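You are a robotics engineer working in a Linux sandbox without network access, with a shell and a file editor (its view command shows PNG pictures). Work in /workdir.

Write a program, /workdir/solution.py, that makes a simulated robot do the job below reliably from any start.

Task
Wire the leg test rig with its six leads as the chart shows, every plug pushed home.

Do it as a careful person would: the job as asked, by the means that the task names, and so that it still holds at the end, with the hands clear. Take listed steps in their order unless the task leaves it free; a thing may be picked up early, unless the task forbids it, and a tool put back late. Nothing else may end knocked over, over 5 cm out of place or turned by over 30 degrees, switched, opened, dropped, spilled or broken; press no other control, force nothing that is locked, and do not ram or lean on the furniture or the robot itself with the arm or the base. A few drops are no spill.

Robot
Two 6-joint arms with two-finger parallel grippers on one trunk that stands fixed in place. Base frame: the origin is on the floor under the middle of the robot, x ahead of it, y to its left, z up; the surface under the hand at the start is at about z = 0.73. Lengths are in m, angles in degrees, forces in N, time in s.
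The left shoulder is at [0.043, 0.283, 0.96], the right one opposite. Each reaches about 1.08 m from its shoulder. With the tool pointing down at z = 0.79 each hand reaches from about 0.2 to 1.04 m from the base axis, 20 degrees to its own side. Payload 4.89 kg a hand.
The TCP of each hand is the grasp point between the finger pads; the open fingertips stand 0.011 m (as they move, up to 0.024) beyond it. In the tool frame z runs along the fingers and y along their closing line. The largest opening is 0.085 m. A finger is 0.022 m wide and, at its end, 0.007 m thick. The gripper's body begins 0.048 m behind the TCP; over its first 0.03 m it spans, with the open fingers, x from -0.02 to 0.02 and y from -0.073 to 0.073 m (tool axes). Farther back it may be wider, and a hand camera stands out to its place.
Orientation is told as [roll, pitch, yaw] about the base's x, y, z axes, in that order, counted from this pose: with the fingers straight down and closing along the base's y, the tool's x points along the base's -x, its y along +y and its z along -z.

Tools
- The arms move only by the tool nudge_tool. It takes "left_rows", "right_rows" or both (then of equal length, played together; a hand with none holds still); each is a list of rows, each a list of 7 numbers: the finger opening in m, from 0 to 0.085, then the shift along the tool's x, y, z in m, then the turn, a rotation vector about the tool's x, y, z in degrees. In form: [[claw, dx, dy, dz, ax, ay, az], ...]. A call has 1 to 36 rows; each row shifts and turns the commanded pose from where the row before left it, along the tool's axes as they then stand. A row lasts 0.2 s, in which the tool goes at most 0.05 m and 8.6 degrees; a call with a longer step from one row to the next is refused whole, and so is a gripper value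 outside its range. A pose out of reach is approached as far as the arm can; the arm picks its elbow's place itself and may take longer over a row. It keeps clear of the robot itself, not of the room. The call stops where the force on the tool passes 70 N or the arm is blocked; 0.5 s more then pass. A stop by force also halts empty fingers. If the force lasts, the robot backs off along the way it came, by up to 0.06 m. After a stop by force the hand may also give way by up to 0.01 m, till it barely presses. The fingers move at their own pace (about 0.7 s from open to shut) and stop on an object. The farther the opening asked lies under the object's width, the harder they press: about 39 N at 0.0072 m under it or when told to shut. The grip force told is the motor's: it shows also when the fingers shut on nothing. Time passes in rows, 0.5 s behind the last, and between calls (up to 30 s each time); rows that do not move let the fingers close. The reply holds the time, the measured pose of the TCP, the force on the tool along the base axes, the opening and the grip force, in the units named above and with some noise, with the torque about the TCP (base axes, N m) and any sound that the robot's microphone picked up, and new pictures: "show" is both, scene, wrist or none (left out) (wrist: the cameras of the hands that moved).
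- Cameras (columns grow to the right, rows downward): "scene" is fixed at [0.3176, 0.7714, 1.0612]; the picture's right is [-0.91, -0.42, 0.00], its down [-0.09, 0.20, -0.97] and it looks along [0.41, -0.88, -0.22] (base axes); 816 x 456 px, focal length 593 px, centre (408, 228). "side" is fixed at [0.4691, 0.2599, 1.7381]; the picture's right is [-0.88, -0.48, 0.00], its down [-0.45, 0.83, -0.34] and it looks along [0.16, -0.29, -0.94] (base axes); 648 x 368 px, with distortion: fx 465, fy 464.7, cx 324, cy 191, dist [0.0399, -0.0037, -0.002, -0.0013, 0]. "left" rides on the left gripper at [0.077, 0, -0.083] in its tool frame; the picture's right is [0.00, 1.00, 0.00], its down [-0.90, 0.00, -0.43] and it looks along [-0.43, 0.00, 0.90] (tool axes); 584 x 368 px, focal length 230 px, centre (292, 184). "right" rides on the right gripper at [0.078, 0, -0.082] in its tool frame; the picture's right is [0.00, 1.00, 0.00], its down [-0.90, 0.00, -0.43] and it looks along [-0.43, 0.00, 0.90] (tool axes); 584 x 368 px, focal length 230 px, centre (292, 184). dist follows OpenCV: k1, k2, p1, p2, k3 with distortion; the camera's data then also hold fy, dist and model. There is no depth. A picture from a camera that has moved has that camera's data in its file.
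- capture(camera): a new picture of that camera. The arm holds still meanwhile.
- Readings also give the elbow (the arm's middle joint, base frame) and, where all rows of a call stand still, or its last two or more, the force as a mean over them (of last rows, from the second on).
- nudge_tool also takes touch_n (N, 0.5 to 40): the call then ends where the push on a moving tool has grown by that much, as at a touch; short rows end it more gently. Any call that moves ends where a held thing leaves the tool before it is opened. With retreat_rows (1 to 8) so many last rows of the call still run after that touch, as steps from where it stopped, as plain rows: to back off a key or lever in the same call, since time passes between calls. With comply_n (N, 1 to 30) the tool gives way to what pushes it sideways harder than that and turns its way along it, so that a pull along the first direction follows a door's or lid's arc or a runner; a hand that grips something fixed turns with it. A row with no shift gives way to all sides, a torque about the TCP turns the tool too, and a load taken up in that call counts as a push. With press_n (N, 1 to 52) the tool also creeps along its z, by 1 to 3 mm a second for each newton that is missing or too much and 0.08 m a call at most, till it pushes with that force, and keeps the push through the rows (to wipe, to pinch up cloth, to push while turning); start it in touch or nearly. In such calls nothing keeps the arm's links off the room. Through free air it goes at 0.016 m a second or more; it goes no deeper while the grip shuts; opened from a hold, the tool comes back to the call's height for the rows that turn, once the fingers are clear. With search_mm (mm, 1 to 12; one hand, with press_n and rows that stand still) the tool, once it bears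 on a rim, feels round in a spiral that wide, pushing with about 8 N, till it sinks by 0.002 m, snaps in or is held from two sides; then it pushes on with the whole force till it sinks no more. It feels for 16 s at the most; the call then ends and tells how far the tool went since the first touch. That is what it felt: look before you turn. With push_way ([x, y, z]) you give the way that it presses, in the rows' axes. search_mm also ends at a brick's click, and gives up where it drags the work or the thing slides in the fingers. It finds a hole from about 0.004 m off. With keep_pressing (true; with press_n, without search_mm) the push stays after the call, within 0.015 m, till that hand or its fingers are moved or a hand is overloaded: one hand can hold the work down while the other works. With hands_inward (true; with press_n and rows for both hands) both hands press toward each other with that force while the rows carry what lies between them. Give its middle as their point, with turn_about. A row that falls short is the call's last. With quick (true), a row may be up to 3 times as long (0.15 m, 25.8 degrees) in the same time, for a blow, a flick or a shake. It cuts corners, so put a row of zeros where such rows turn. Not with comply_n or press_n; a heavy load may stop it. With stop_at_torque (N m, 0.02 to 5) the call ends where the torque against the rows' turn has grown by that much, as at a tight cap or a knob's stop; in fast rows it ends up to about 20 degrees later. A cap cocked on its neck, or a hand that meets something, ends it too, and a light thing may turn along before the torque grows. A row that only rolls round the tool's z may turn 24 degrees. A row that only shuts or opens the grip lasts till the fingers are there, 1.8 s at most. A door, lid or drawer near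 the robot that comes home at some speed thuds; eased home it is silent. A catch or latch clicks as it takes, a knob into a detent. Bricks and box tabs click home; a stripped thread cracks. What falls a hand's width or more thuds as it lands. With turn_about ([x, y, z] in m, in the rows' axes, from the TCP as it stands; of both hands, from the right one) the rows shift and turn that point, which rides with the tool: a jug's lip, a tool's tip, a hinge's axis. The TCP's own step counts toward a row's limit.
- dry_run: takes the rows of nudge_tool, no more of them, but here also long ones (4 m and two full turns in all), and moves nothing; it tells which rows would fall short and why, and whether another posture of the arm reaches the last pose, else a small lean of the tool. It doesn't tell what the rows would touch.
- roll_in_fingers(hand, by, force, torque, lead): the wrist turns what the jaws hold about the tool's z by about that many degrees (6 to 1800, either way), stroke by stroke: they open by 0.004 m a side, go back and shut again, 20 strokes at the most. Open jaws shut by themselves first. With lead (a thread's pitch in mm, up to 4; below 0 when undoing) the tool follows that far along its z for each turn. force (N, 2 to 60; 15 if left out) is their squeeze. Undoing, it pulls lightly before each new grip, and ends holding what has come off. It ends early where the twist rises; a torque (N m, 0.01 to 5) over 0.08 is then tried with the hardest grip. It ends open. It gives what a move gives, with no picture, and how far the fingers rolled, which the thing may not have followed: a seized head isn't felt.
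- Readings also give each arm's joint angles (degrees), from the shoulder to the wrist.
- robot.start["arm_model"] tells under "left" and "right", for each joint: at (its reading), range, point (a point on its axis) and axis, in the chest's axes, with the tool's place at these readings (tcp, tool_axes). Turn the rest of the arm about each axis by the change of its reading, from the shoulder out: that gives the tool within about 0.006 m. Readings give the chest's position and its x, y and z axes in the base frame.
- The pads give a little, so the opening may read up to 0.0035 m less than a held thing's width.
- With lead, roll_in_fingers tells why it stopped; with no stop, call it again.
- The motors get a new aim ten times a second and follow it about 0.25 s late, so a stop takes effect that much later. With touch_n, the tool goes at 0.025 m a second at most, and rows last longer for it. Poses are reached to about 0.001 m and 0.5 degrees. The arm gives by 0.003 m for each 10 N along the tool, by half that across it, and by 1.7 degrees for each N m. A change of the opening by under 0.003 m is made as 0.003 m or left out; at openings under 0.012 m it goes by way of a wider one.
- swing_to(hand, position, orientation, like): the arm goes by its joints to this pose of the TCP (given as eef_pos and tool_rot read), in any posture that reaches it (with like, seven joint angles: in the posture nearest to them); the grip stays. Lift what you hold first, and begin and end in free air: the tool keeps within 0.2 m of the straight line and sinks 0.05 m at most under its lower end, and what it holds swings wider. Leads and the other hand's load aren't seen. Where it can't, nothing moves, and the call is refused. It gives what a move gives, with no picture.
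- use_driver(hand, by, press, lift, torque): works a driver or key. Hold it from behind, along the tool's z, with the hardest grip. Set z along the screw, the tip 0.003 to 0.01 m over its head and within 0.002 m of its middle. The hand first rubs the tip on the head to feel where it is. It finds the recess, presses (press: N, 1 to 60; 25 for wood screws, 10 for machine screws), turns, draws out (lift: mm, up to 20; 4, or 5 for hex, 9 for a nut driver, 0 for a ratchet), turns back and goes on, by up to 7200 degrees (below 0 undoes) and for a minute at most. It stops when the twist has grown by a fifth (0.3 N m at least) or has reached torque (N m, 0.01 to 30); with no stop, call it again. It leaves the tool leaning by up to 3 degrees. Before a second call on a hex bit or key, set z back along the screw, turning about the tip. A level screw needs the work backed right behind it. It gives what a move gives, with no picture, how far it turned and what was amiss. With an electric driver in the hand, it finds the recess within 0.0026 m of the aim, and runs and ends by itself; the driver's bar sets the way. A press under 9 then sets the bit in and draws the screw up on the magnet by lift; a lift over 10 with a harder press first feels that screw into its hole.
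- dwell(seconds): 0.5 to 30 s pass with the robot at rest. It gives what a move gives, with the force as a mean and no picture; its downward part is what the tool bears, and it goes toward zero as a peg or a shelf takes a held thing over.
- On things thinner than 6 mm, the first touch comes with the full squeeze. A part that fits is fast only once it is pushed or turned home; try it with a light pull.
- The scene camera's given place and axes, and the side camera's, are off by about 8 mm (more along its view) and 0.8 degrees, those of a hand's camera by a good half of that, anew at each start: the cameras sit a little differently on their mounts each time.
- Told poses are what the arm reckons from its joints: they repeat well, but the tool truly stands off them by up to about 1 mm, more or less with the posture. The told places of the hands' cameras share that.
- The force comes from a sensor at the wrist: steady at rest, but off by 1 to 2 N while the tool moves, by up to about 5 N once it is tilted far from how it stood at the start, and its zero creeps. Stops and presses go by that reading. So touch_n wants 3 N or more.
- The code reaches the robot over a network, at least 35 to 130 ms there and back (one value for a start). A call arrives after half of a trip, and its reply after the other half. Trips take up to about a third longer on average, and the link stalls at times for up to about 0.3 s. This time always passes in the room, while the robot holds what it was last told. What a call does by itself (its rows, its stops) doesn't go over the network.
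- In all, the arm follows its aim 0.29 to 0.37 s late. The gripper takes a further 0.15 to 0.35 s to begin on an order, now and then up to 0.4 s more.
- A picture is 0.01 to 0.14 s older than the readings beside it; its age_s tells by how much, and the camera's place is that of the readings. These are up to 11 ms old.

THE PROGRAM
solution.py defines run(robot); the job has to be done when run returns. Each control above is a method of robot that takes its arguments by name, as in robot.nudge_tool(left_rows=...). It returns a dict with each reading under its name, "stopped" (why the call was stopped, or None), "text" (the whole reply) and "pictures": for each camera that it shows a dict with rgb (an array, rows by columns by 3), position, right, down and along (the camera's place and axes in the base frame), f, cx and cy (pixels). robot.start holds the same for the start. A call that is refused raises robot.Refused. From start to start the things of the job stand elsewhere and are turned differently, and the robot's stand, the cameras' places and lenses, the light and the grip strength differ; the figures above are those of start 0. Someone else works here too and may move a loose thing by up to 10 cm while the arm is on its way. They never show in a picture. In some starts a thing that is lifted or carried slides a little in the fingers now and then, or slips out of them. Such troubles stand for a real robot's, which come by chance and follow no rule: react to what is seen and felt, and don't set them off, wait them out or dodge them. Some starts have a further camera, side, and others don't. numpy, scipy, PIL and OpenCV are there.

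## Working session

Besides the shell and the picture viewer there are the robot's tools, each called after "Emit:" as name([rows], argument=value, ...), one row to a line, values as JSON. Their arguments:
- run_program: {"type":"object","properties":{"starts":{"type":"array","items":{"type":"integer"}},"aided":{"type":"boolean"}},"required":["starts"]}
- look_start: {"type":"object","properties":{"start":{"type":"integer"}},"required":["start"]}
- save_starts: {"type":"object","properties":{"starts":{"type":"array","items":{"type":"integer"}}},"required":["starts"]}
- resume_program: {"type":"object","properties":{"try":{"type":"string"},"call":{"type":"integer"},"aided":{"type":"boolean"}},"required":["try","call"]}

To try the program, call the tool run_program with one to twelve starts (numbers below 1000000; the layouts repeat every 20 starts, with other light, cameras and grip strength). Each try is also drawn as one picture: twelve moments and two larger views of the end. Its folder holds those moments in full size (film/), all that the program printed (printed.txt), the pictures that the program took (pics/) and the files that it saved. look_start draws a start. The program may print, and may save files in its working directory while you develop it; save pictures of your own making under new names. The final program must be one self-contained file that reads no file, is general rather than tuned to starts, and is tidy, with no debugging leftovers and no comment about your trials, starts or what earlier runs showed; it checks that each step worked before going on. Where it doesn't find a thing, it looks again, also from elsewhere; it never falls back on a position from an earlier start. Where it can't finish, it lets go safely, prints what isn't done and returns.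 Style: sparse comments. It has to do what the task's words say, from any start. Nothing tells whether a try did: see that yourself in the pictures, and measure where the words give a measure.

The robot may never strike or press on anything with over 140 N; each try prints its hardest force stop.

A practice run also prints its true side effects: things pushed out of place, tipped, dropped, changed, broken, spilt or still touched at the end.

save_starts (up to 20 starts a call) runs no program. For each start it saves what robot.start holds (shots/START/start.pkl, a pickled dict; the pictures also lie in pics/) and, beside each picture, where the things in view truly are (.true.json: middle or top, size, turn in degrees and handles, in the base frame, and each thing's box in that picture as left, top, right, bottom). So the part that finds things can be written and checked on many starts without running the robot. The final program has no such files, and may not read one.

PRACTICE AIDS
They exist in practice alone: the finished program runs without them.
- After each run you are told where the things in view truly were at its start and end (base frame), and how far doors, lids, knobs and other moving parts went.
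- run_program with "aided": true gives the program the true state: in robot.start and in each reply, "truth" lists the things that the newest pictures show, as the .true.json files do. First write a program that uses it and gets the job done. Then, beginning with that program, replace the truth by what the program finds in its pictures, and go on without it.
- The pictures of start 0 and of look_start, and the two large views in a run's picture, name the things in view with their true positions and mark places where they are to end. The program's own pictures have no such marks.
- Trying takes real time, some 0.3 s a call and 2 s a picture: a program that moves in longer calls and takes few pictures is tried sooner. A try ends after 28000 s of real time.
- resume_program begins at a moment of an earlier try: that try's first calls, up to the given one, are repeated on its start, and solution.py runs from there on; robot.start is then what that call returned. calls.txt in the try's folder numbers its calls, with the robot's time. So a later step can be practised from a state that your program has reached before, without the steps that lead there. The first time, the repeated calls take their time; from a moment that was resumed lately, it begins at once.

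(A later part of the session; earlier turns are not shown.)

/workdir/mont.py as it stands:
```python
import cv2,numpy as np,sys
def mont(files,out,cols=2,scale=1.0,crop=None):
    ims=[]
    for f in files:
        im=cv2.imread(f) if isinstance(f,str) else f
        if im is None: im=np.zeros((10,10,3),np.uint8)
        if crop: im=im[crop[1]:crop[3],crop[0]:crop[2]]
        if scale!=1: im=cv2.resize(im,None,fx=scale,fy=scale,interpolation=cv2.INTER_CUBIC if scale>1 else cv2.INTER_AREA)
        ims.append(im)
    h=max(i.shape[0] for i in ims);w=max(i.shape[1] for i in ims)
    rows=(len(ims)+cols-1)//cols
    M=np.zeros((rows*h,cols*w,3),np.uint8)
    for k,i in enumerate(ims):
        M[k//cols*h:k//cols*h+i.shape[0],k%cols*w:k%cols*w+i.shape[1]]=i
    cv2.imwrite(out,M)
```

View /workdir/v/a.png

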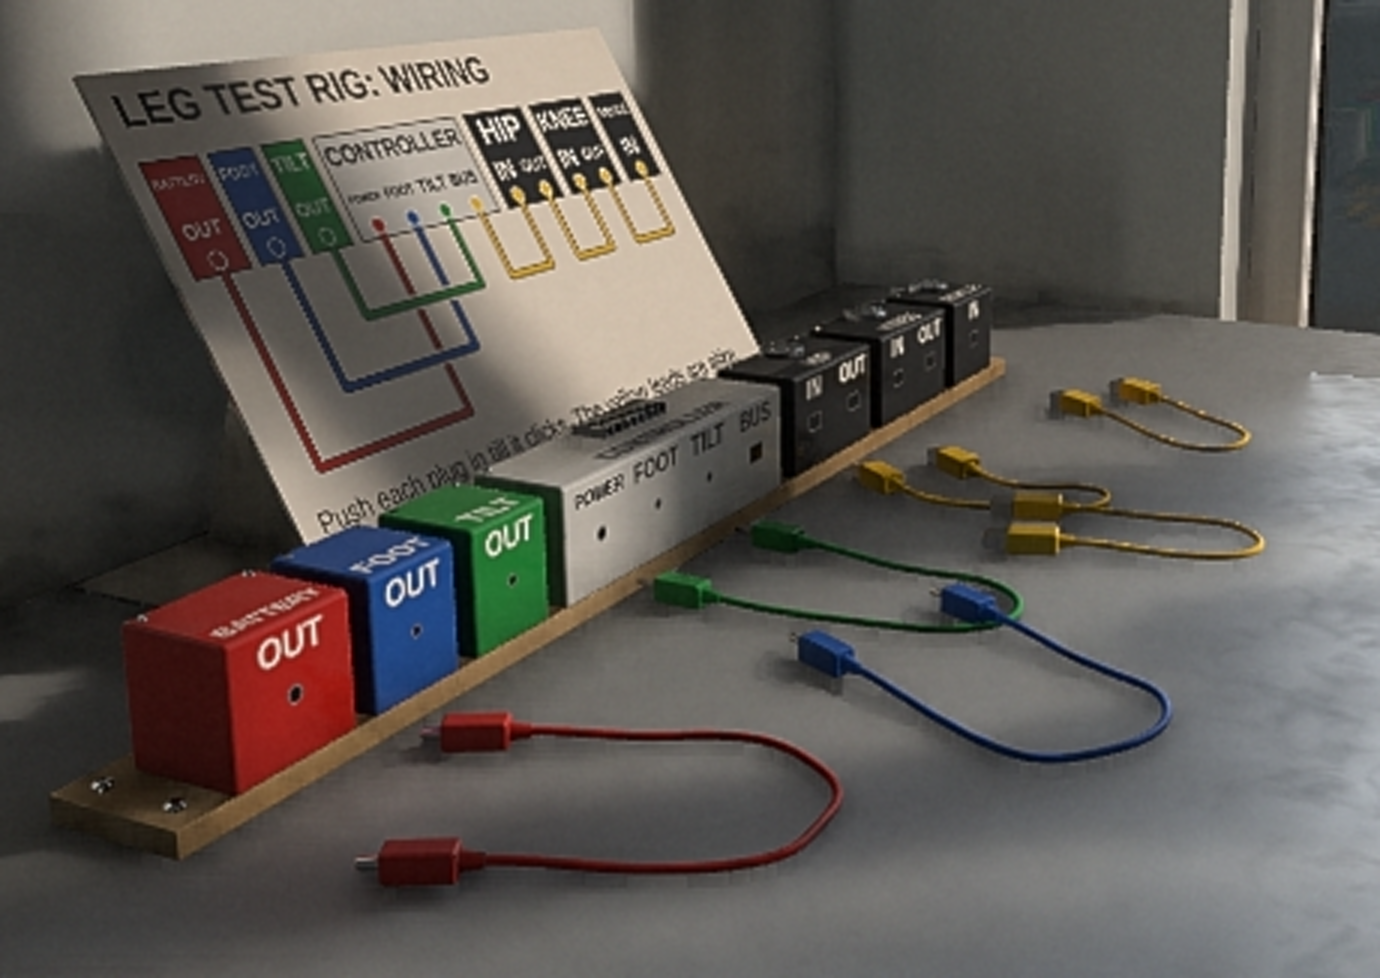

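View /workdir/v/b.png

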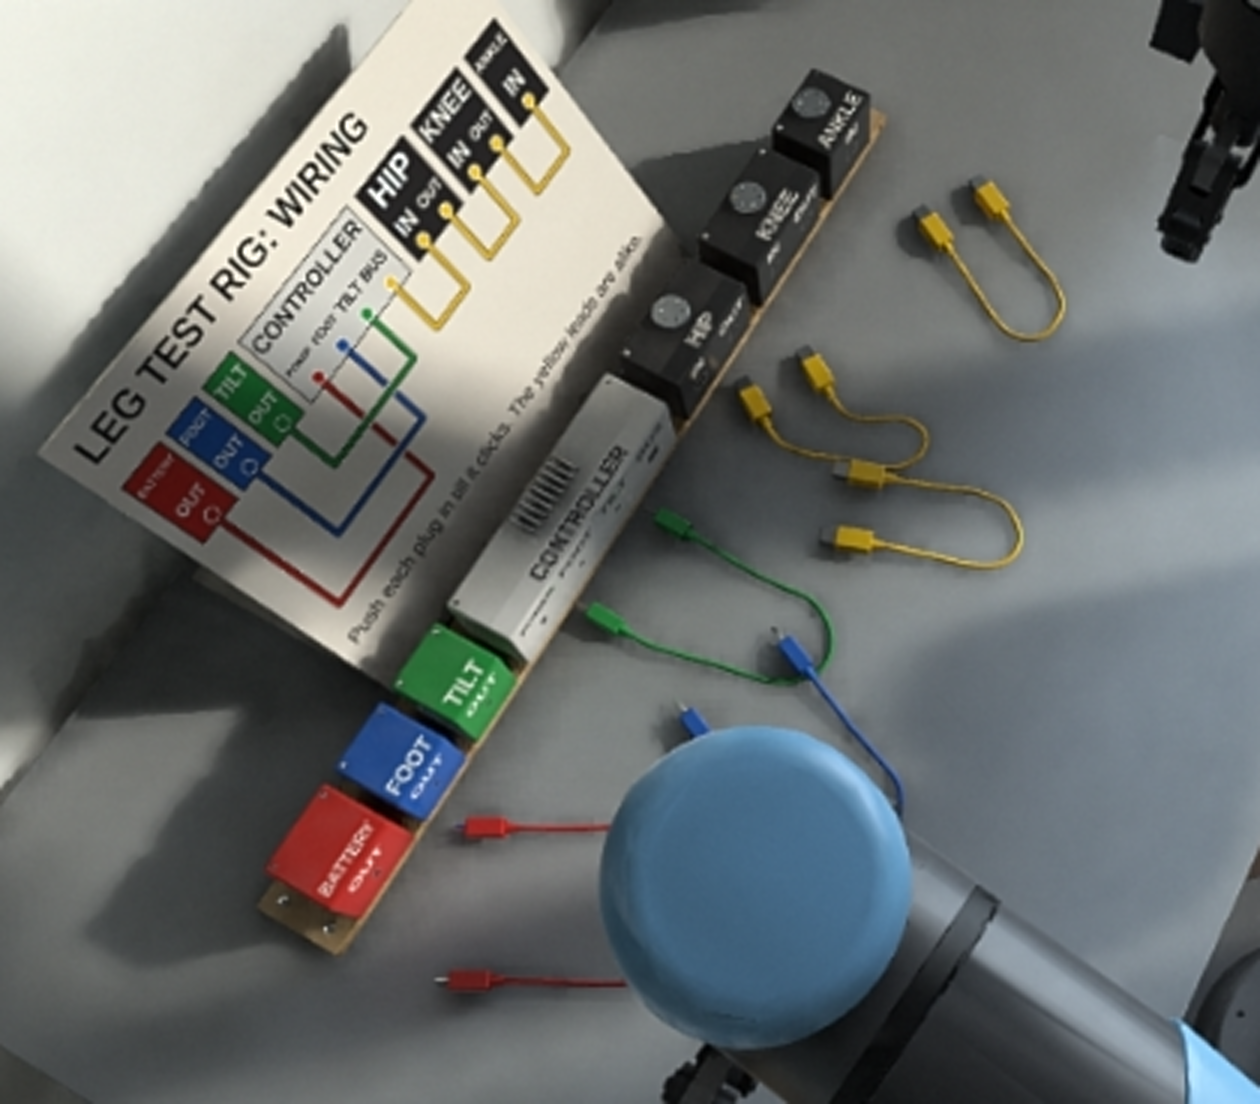

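View /workdir/v/c.png

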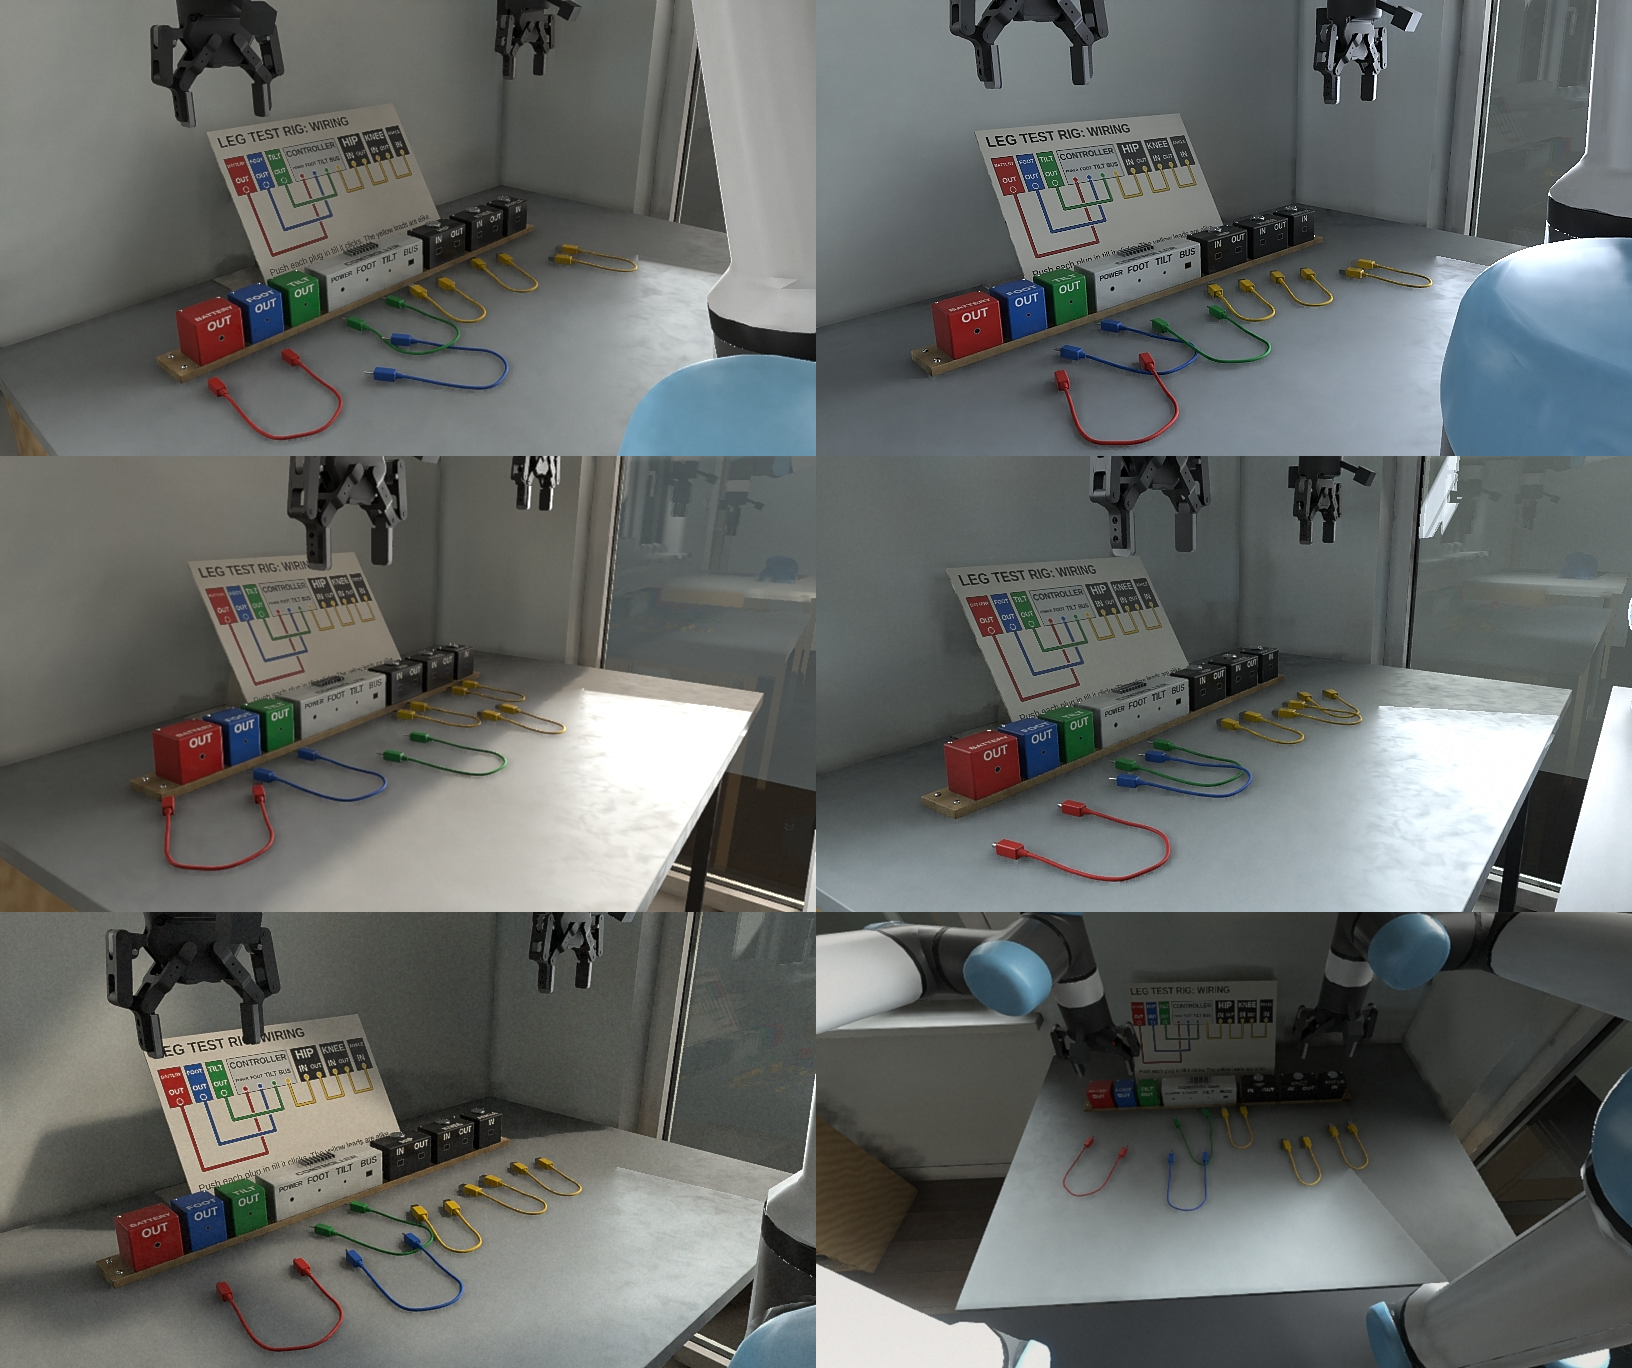

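```bash
cd /workdir; python3 -c "
from mont import *
mont([f'shots/{i}/pics/000_scene.png' for i in range(7,20)],'v/c.png',3,0.75)
mont([f'shots/{i}/pics/000_side.png' for i in range(1,20)],'v/d.png',4,0.75)
"
python3 -c "
import pickle,json,numpy as np
for i in range(20):
    d=pickle.load(open(f'shots/{i}/start.pkl','rb'))
    th={}
    for c in d['pictures']:
        for t in json.load(open(f'shots/{i}/pics/000_{c}.true.json'))['things']:
            th[(t['name'],tuple(t['centre']))]=t
    P=[t for t in th.values() if 'plug' in t['name']]
    print(i,d['left_eef_pos'],d['right_eef_pos'],d['chest position'],d['left_tool_rot'],[ (c,p['rgb'].shape[:2],p['f']) for c,p in d['pictures'].items()], set(t['name'] for t in th.values())-{'power plug','sensor plug','bus plug','power lead','sensor lead','bus lead'})
    print('    ',' '.join(f\"{t['name'][0]}({t['centre'][0]:.2f},{t['centre'][1]:.2f},{t['centre'][2]:.3f},{t['yaw']+90:.0f})\" for t in P))
"
```

```text
0 [0.5112, 0.2299, 1.1063] [0.5123, -0.2278, 1.1085] [0.0, -0.0, 0.9602] [0.0, 0.0, 0.0] [('scene', (456, 816), 592.8), ('right', (368, 584), 230.0), ('left', (368, 584), 230.0), ('side', (368, 648), 465.0)] set()
     p(0.72,0.33,0.736,28) p(0.77,0.24,0.736,28) s(0.68,0.10,0.736,-23) s(0.65,0.02,0.737,-23) s(0.79,0.07,0.736,-3) s(0.78,-0.02,0.736,-3) b(0.65,-0.08,0.736,19) b(0.67,-0.13,0.736,19) b(0.78,-0.14,0.736,-32) b(0.75,-0.19,0.736,-32)
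1 [0.6668, 0.2838, 1.0671] [0.6713, -0.3061, 1.0696] [-0.0, 0.0001, 0.9601] [0.0, 0.0, 0.0] [('scene', (456, 816), 626.4), ('right', (368, 584), 230.0), ('left', (368, 584), 230.0), ('side', (368, 648), 423.6)] set()
     p(0.66,0.34,0.736,-5) p(0.66,0.23,0.736,-5) s(0.54,0.18,0.736,32) s(0.58,0.10,0.736,32) s(0.67,0.11,0.736,6) s(0.68,0.02,0.736,6) b(0.67,-0.03,0.736,-14) b(0.66,-0.09,0.736,-14) b(0.68,-0.19,0.736,-23) b(0.65,-0.24,0.736,-23)
2 [0.5824, 0.3326, 1.0862] [0.544, -0.134, 1.0472] [0.0001, -0.0001, 0.9601] [0.0, 0.0, 0.0] [('scene', (456, 816), 621.8), ('right', (368, 584), 230.0), ('left', (368, 584), 230.0), ('side', (368, 648), 352.4)] set()
     p(0.63,0.31,0.736,-21) p(0.60,0.21,0.737,-21) s(0.69,0.26,0.736,19) s(0.72,0.18,0.736,22) s(0.67,0.13,0.737,-8) s(0.65,0.04,0.736,-11) b(0.71,-0.02,0.736,-23) b(0.69,-0.07,0.736,-23) b(0.68,-0.14,0.736,-31) b(0.65,-0.19,0.736,-31)
3 [0.5751, 0.2834, 1.0309] [0.6433, -0.285, 1.0949] [0.0, -0.0, 0.9602] [0.0, 0.0, 0.0] [('scene', (456, 816), 626.4), ('right', (368, 584), 230.0), ('left', (368, 584), 230.0), ('side', (368, 648), 447.3)] set()
     p(0.79,0.37,0.736,-35) p(0.73,0.28,0.736,-35) s(0.77,0.24,0.736,5) s(0.78,0.15,0.736,5) s(0.68,0.08,0.736,10) s(0.69,-0.01,0.736,10) b(0.77,-0.09,0.736,11) b(0.78,-0.14,0.736,11) b(0.65,-0.18,0.736,-7) b(0.65,-0.23,0.736,-7)
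4 [0.5377, 0.1586, 1.0423] [0.6326, -0.3981, 1.0336] [-0.0001, -0.0, 0.96] [0.0, 0.0, 0.0] [('scene', (456, 816), 626.4), ('right', (368, 584), 230.0), ('left', (368, 584), 230.0), ('side', (368, 648), 479.1)] set()
     p(0.65,0.28,0.736,9) p(0.66,0.17,0.736,9) s(0.67,0.08,0.736,16) s(0.69,-0.01,0.736,15) s(0.71,0.04,0.736,5) s(0.71,-0.05,0.736,5) b(0.68,-0.19,0.736,-11) b(0.67,-0.25,0.736,-11) b(0.63,-0.30,0.736,7) b(0.64,-0.35,0.737,6)
5 [0.5917, 0.4026, 1.0719] [0.588, -0.1497, 1.0839] [-0.0001, 0.0001, 0.96] [0.0, -0.1, 0.1] [('scene', (456, 816), 626.4), ('right', (368, 584), 230.0), ('left', (368, 584), 230.0), ('side', (368, 648), 413.0)] set()
     p(0.70,0.36,0.736,-9) p(0.69,0.26,0.736,-9) s(0.66,0.20,0.736,-12) s(0.64,0.10,0.737,-12) s(0.75,0.18,0.736,17) s(0.78,0.09,0.736,17) b(0.70,0.04,0.736,-21) b(0.68,-0.02,0.736,-23) b(0.70,-0.09,0.736,2) b(0.70,-0.14,0.736,2)
6 [0.5281, 0.1878, 1.0414] [0.5442, -0.2437, 1.0525] [0.0, 0.0001, 0.9601] [0.0, 0.0, 0.0] [('scene', (456, 816), 351.2), ('right', (368, 584), 230.0), ('left', (368, 584), 230.0), ('side', (368, 648), 502.2)] set()
     p(0.59,0.32,0.736,-22) p(0.56,0.23,0.736,-22) s(0.53,0.10,0.736,-2) s(0.53,0.01,0.737,-1) s(0.65,0.09,0.736,21) s(0.68,0.00,0.736,21) b(0.68,-0.05,0.736,8) b(0.69,-0.11,0.736,8) b(0.55,-0.21,0.736,8) b(0.56,-0.27,0.736,8)
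7 [0.5492, 0.1101, 1.0811] [0.6302, -0.2959, 1.0504] [-0.0001, 0.0002, 0.9598] [-0.1, 0.0, 0.0] [('scene', (456, 816), 350.0), ('right', (368, 584), 230.0), ('left', (368, 584), 230.0), ('side', (368, 648), 484.8)] set()
     p(0.56,0.21,0.736,-12) p(0.54,0.10,0.736,-12) s(0.53,0.05,0.736,18) s(0.56,-0.04,0.737,19) s(0.62,0.00,0.736,20) s(0.65,-0.08,0.736,18) b(0.64,-0.15,0.737,-38) b(0.59,-0.20,0.736,-40) b(0.67,-0.26,0.736,17) b(0.69,-0.31,0.736,17)
8 [0.5222, 0.2031, 1.0677] [0.5391, -0.2538, 1.0732] [0.0002, 0.0, 0.9601] [0.0, 0.0, -0.1] [('scene', (456, 816), 626.4), ('right', (368, 584), 230.0), ('left', (368, 584), 230.0), ('side', (368, 648), 425.8)] set()
     p(0.63,0.38,0.736,19) p(0.66,0.28,0.736,19) s(0.64,0.12,0.736,1) s(0.64,0.03,0.736,1) s(0.59,0.08,0.737,-6) s(0.58,-0.01,0.736,-7) b(0.66,-0.09,0.736,-27) b(0.63,-0.14,0.736,-27) b(0.59,-0.19,0.736,-23) b(0.57,-0.24,0.736,-23)
9 [0.6929, 0.3721, 1.0073] [0.5358, -0.166, 1.0892] [-0.0001, 0.0, 0.96] [0.0, -0.1, 0.0] [('scene', (456, 816), 618.8), ('right', (368, 584), 230.0), ('left', (368, 584), 230.0), ('side', (368, 648), 502.2)] set()
     p(0.67,0.34,0.736,-5) p(0.66,0.23,0.736,-5) s(0.58,0.20,0.736,12) s(0.60,0.11,0.737,10) s(0.67,0.14,0.736,4) s(0.68,0.06,0.736,4) b(0.68,0.01,0.736,-11) b(0.67,-0.04,0.736,-10) b(0.60,-0.08,0.736,-6) b(0.60,-0.14,0.736,-6)
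10 [0.6443, 0.3017, 1.0141] [0.5282, -0.1865, 1.0574] [0.0001, -0.0001, 0.9601] [0.0, 0.0, 0.0] [('scene', (456, 816), 336.8), ('right', (368, 584), 230.0), ('left', (368, 584), 230.0), ('side', (368, 648), 378.5)] set()
     p(0.77,0.35,0.736,-32) p(0.72,0.26,0.736,-32) s(0.68,0.18,0.736,-9) s(0.66,0.09,0.737,-9) s(0.76,0.12,0.736,-15) s(0.73,0.03,0.736,-15) b(0.78,-0.08,0.736,-17) b(0.76,-0.13,0.736,-17) b(0.64,-0.17,0.736,19) b(0.66,-0.23,0.736,19)
11 [0.6343, 0.2024, 1.0925] [0.6213, -0.2728, 1.0222] [0.0, 0.0001, 0.9598] [0.0, 0.0, 0.0] [('scene', (456, 816), 320.4), ('right', (368, 584), 230.0), ('left', (368, 584), 230.0), ('side', (368, 648), 336.7)] set()
     p(0.61,0.37,0.736,-5) p(0.61,0.27,0.736,-5) s(0.60,0.18,0.736,5) s(0.61,0.10,0.737,5) s(0.68,0.14,0.736,-2) s(0.68,0.05,0.736,-2) b(0.57,-0.07,0.736,1) b(0.57,-0.13,0.736,1) b(0.68,-0.15,0.736,7) b(0.68,-0.21,0.736,7)
12 [0.5366, 0.1635, 1.0718] [0.5099, -0.2331, 1.0887] [-0.0001, 0.0, 0.9602] [0.0, 0.0, 0.1] [('scene', (456, 816), 573.3), ('right', (368, 584), 230.0), ('left', (368, 584), 230.0), ('side', (368, 648), 502.2)] set()
     p(0.57,0.36,0.736,-5) p(0.56,0.25,0.736,-5) s(0.68,0.21,0.736,-9) s(0.67,0.12,0.736,-9) s(0.57,0.06,0.736,19) s(0.60,-0.03,0.737,19) b(0.67,-0.01,0.736,10) b(0.68,-0.06,0.736,10) b(0.63,-0.18,0.736,18) b(0.65,-0.23,0.736,18)
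13 [0.5396, 0.1521, 1.0288] [0.6836, -0.3475, 1.0151] [0.0002, -0.0001, 0.9597] [-0.1, 0.1, 0.1] [('scene', (456, 816), 626.4), ('right', (368, 584), 230.0), ('left', (368, 584), 230.0), ('side', (368, 648), 434.9)] set()
     p(0.66,0.36,0.736,-26) p(0.61,0.27,0.736,-26) s(0.64,0.09,0.736,19) s(0.67,0.01,0.736,19) s(0.59,0.04,0.737,10) s(0.61,-0.04,0.736,9) b(0.55,-0.09,0.736,23) b(0.58,-0.15,0.736,23) b(0.66,-0.15,0.736,-14) b(0.65,-0.21,0.736,-14)
14 [0.545, 0.1314, 1.0098] [0.6253, -0.2966, 1.0794] [-0.0, -0.0, 0.9599] [0.0, -0.1, 0.0] [('scene', (456, 816), 626.4), ('right', (368, 584), 230.0), ('left', (368, 584), 230.0), ('side', (368, 648), 420.7)] set()
     p(0.65,0.30,0.736,-1) p(0.64,0.19,0.736,-1) s(0.57,0.07,0.736,-17) s(0.54,-0.01,0.736,-17) s(0.65,0.04,0.736,-2) s(0.65,-0.05,0.736,-2) b(0.55,-0.06,0.736,-3) b(0.54,-0.11,0.737,-1) b(0.69,-0.12,0.736,-20) b(0.67,-0.18,0.736,-20)
15 [0.5332, 0.1725, 1.0344] [0.688, -0.2797, 1.0212] [0.0, 0.0001, 0.9601] [0.0, 0.0, 0.0] [('scene', (456, 816), 532.6), ('right', (368, 584), 230.0), ('left', (368, 584), 230.0), ('side', (368, 648), 468.7)] set()
     p(0.63,0.38,0.736,31) p(0.68,0.29,0.736,31) s(0.56,0.20,0.736,6) s(0.57,0.11,0.736,6) s(0.67,0.04,0.736,-25) s(0.63,-0.04,0.736,-25) b(0.56,-0.08,0.736,-2) b(0.56,-0.13,0.736,-2) b(0.65,-0.15,0.736,-6) b(0.65,-0.21,0.736,-6)
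16 [0.5751, 0.2287, 1.0526] [0.6915, -0.4108, 1.0222] [0.0, 0.0002, 0.9601] [0.0, 0.0, 0.0] [('scene', (456, 816), 626.4), ('right', (368, 584), 230.0), ('left', (368, 584), 230.0), ('side', (368, 648), 401.7)] set()
     p(0.51,0.25,0.736,22) p(0.55,0.15,0.736,22) s(0.52,0.10,0.736,19) s(0.55,0.01,0.737,19) s(0.66,0.04,0.736,-4) s(0.65,-0.05,0.736,-4) b(0.62,-0.10,0.736,30) b(0.64,-0.15,0.736,30) b(0.62,-0.21,0.736,1) b(0.62,-0.27,0.736,1)
17 [0.6428, 0.3075, 1.1002] [0.6656, -0.3094, 1.0206] [-0.0001, -0.0002, 0.9601] [0.0, 0.0, 0.1] [('scene', (456, 816), 626.4), ('right', (368, 584), 230.0), ('left', (368, 584), 230.0), ('side', (368, 648), 462.1)] set()
     p(0.66,0.40,0.736,1) p(0.66,0.29,0.736,1) s(0.51,0.10,0.736,33) s(0.56,0.02,0.736,33) s(0.68,0.10,0.736,-16) s(0.66,0.02,0.736,-16) b(0.61,-0.06,0.736,9) b(0.62,-0.12,0.736,9) b(0.65,-0.21,0.736,-16) b(0.64,-0.26,0.736,-16)
18 [0.6523, 0.1826, 1.0355] [0.521, -0.3348, 1.0809] [-0.0, 0.0001, 0.9599] [0.0, 0.1, 0.0] [('scene', (456, 816), 599.8), ('right', (368, 584), 230.0), ('left', (368, 584), 230.0), ('side', (368, 648), 439.3)] set()
     p(0.68,0.29,0.736,-11) p(0.66,0.19,0.736,-11) s(0.66,0.13,0.736,24) s(0.68,0.04,0.736,24) s(0.68,-0.01,0.736,0) s(0.71,-0.09,0.736,3) b(0.63,-0.12,0.736,-15) b(0.61,-0.17,0.736,-16) b(0.69,-0.23,0.736,-16) b(0.68,-0.28,0.736,-16)
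19 [0.5151, 0.2214, 1.1042] [0.595, -0.2286, 1.0068] [-0.0, 0.0, 0.96] [0.0, 0.0, 0.1] [('scene', (456, 816), 625.0), ('right', (368, 584), 230.0), ('left', (368, 584), 230.0), ('side', (368, 648), 485.6)] set()
     p(0.82,0.39,0.736,-2) p(0.82,0.28,0.736,-2) s(0.74,0.14,0.736,-6) s(0.73,0.05,0.736,-6) s(0.83,0.14,0.736,-2) s(0.83,0.05,0.736,-2) b(0.74,-0.05,0.736,-26) b(0.71,-0.10,0.737,-26) b(0.79,-0.13,0.736,-32) b(0.76,-0.18,0.736,-32)
```

View /workdir/v/c.png

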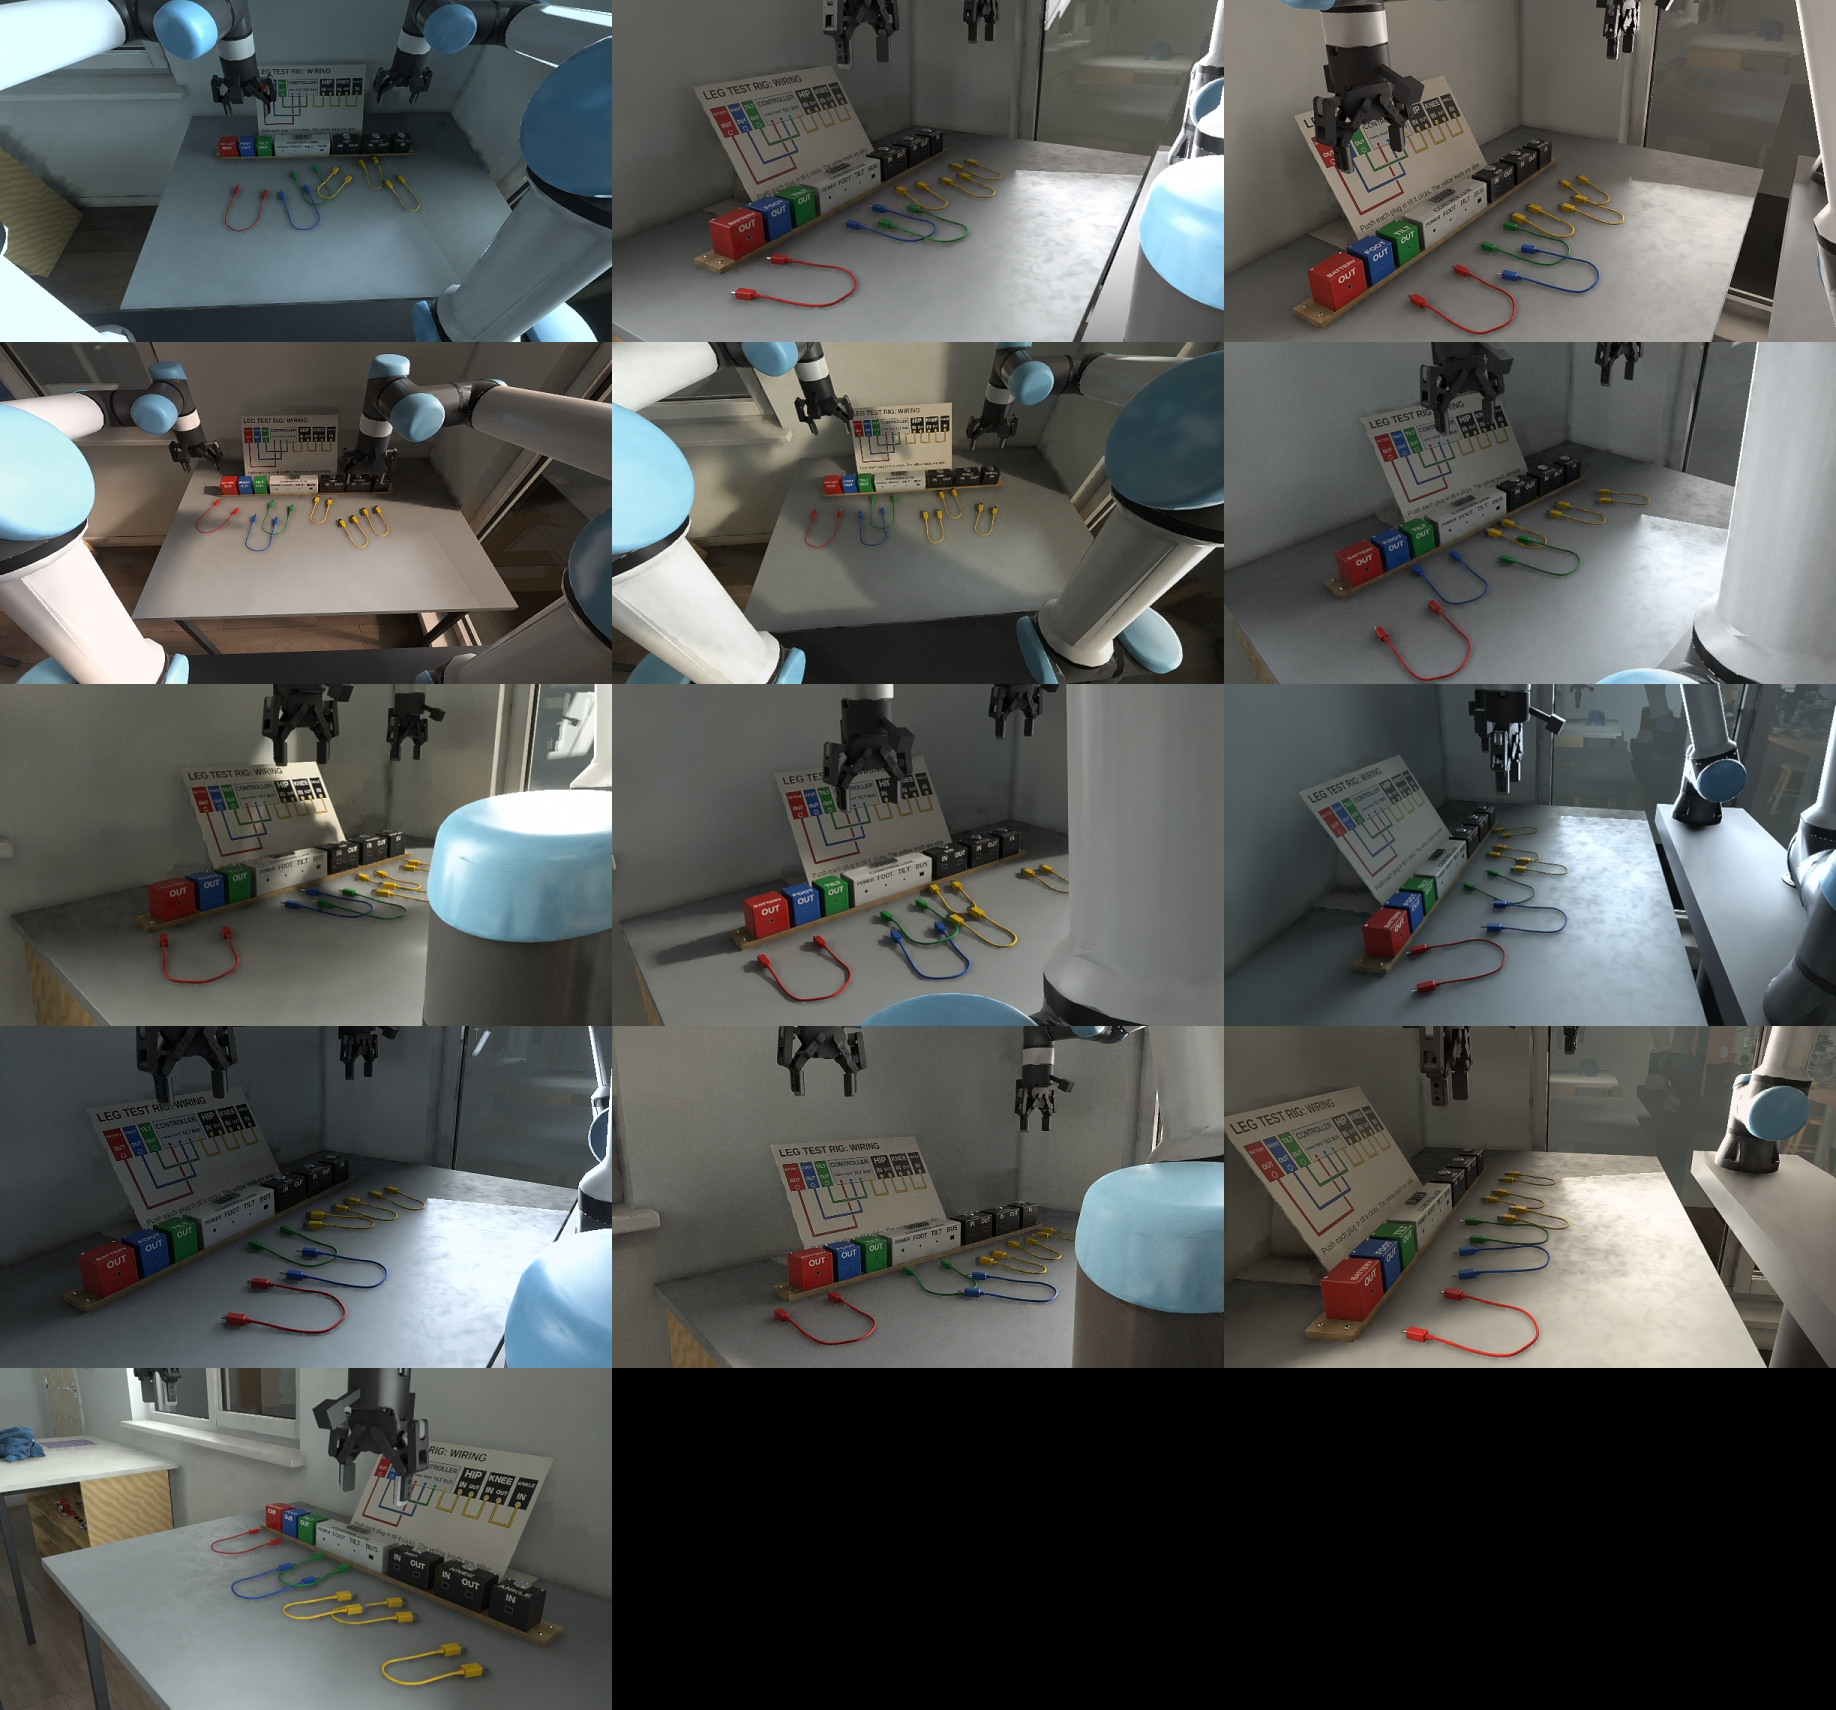

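View /workdir/v/d.png

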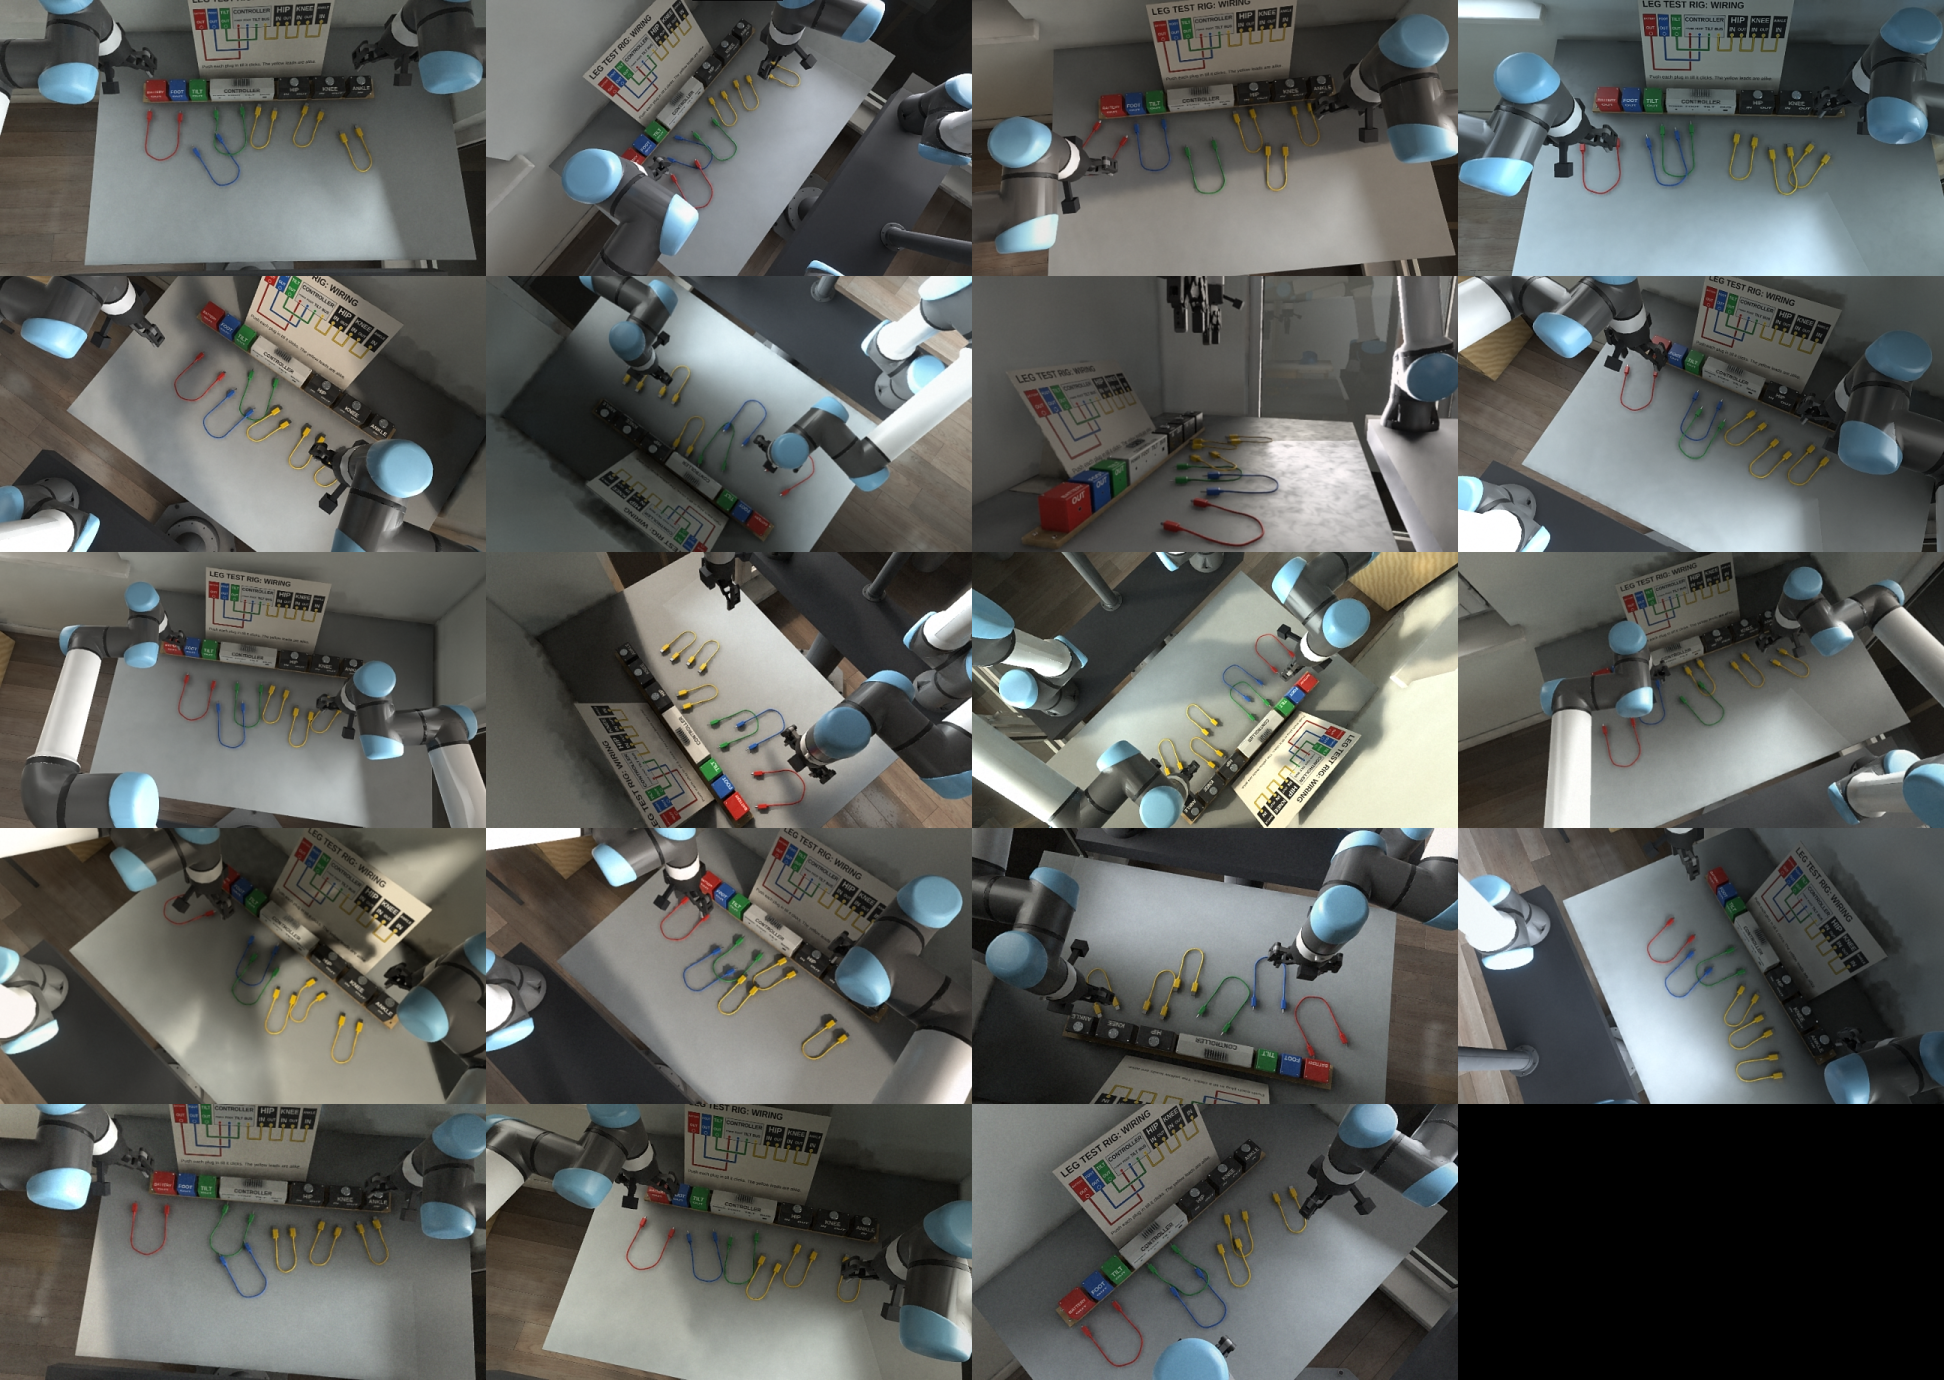

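```bash
cd /workdir
python3 -c "
import pickle,numpy as np
d=pickle.load(open('shots/0/start.pkl','rb'))['pictures']
def ray(p,u,v):
    r=p['along']+p['right']*(u-p['cx'])/p['f']+p['down']*(v-p['cy'])/p['f']; return p['position'],r/np.linalg.norm(r)
def tri(rs):
    A=sum(np.eye(3)-np.outer(r,r) for o,r in rs); b=sum((np.eye(3)-np.outer(r,r))@o for o,r in rs); return np.linalg.solve(A,b)
for n,a,b in [('bat',(294,693),(376,873)),('power',(601,533),(543,620)),('bus',(756,452),(653,457)),('board',(178,830),(345,950)),('boardR',(1003,360),(886,115)),('battop',(231,642),(345,915)),('chartTL',(74,76),(38,453)),('chartBR',(757,340),(668,220))]:
    print(n,tri([ray(d['scene'],a[0]/3+100,a[1]/3+130),ray(d['side'],b[0]/3+40,b[1]/3)]).round(3))
"
```

```text
bat [0.812 0.301 0.759]
power [0.815 0.092 0.753]
bus [ 0.814 -0.061  0.749]
board [0.813 0.358 0.73 ]
boardR [ 0.824 -0.458  0.705]
battop [0.804 0.333 0.794]
chartTL [1.049 0.181 0.979]
chartBR [ 0.913 -0.242  0.761]
```

```bash
cd /workdir; cat > base.py <<'E'
import pickle, time
import cv2
import numpy as np
from scipy.spatial.transform import Rotation as Rot

R0 = np.diag([-1.0, 1.0, -1.0])

def attitude(yaw=0.0, pitch=0.0, roll=0.0):
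    return Rot.from_euler('xyz', [roll, pitch, yaw], degrees=True).as_matrix() @ R0

LOG = []
def log(tag, r):
    d = {k: v for k, v in r.items() if k not in ('pictures', 'arm_model')}
    d['tag'] = tag
    d['pictures'] = {}
    for c, p in r.get('pictures', {}).items():
        q = dict(p); q['png'] = cv2.imencode('.png', p['rgb'][..., ::-1])[1]; del q['rgb']
        d['pictures'][c] = q
    with open('log.pkl', 'ab') as f:
        pickle.dump(d, f)

class Bot:
    def __init__(self, robot):
        self.robot = robot
        self.r = robot.start
        self.claw = {h: min(0.085, self.r[h + '_finger_gap']) for h in ('left', 'right')}
        log('start', self.r)
    def pose(self, h):
        ro, pi, ya = self.r[h + '_tool_rot']
        return np.array(self.r[h + '_eef_pos']), attitude(ya, pi, ro)
    def rows(self, h, way, step=0.04, turn=7.0):
        p, R = self.pose(h)
        out = []
        for q, Q, claw in way:
            q = np.array(q, float)
            w = Rot.from_matrix(R.T @ Q).as_rotvec()
            n = max(1, int(np.ceil(np.linalg.norm(q - p) / step)), int(np.ceil(np.degrees(np.linalg.norm(w)) / turn)))
            d = (q - p) / n
            if claw is not None: self.claw[h] = claw
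            for i in range(n):
                out.append([self.claw[h], *(R.T @ d), *np.degrees(w / n)])
                R = R @ Rot.from_rotvec(w / n).as_matrix()
            p = q
        return [[float(v) for v in r] for r in out]
    def go(self, tag='', show='none', step=0.04, **kw):
        rows = {h + '_rows': self.rows(h, kw.pop(h), step) for h in ('left', 'right') if h in kw}
        n = max(len(v) for v in rows.values())
        for v in rows.values():
            v += [[v[-1][0], 0, 0, 0, 0, 0, 0]] * (n - len(v))
        t = time.time()
        r = self.robot.nudge_tool(show=show, **rows, **kw)
        self.r = {**self.r, **r}
        log(tag, r)
        print(tag, n, 'rows', round(time.time() - t, 1), 's', r['clock'], r['stopped'], [(r[h[:-5] + '_eef_pos'], r[h[:-5] + '_tool_rot'], r[h[:-5] + '_wrist_force'], r[h[:-5] + '_finger_gap']) for h in rows])
        return r
E
cat base.py > solution.py; cat >> solution.py <<'E'

def run(robot):
    b = Bot(robot)
    A = attitude
    r = b.go('high', 'wrist', left=[((0.66, 0.18, 0.95), A(), 0.085)], right=[((0.66, -0.22, 0.95), A(), 0.085)])
    print(r['text']); print(r.keys())
    b.go('high2', 'wrist', left=[((0.66, 0.18, 0.9), A(0, -25), None)], right=[((0.66, -0.22, 0.9), A(0, -25), None)])
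    for yl, yr in ((0.28, -0.36), (0.18, -0.26), (0.08, -0.16)):
        b.go('face', 'wrist', left=[((0.77, yl, 0.80), A(0, -30), None)], right=[((0.77, yr, 0.80), A(0, -30), None)])
    b.go('face', 'wrist', left=[((0.77, 0.0, 0.80), A(0, -30), None)], right=[((0.77, -0.30, 0.80), A(0, -30), None)])
    b.go('face', 'wrist', left=[((0.77, 0.20, 0.80), A(0, 0), None)], right=[((0.77, -0.08, 0.80), A(0, 0), None)])
    b.go('plug', 'wrist', left=[((0.74, 0.33, 0.78), A(28, 0), None)], right=[((0.66, -0.08, 0.78), A(19, 0), None)])
    b.go('plug', 'wrist', left=[((0.70, 0.10, 0.78), A(-23, 0), 0.03)], right=[((0.72, -0.36, 0.78), A(0, 0), 0.013)])
    b.go('plug', 'wrist', left=[((0.70, 0.10, 0.78), A(-23, 20), 0.03)], right=[((0.72, -0.36, 0.78), A(80, 0), 0.085)])
    r = robot.capture(camera='left')
    print(r['text'], r.keys())
    b.go('up', 'wrist', left=[((0.60, 0.2, 0.95), A(0, 15), 0.085)], right=[((0.60, -0.2, 0.95), A(0, 15), 0.085)])
E
```

```text
(no output)
```

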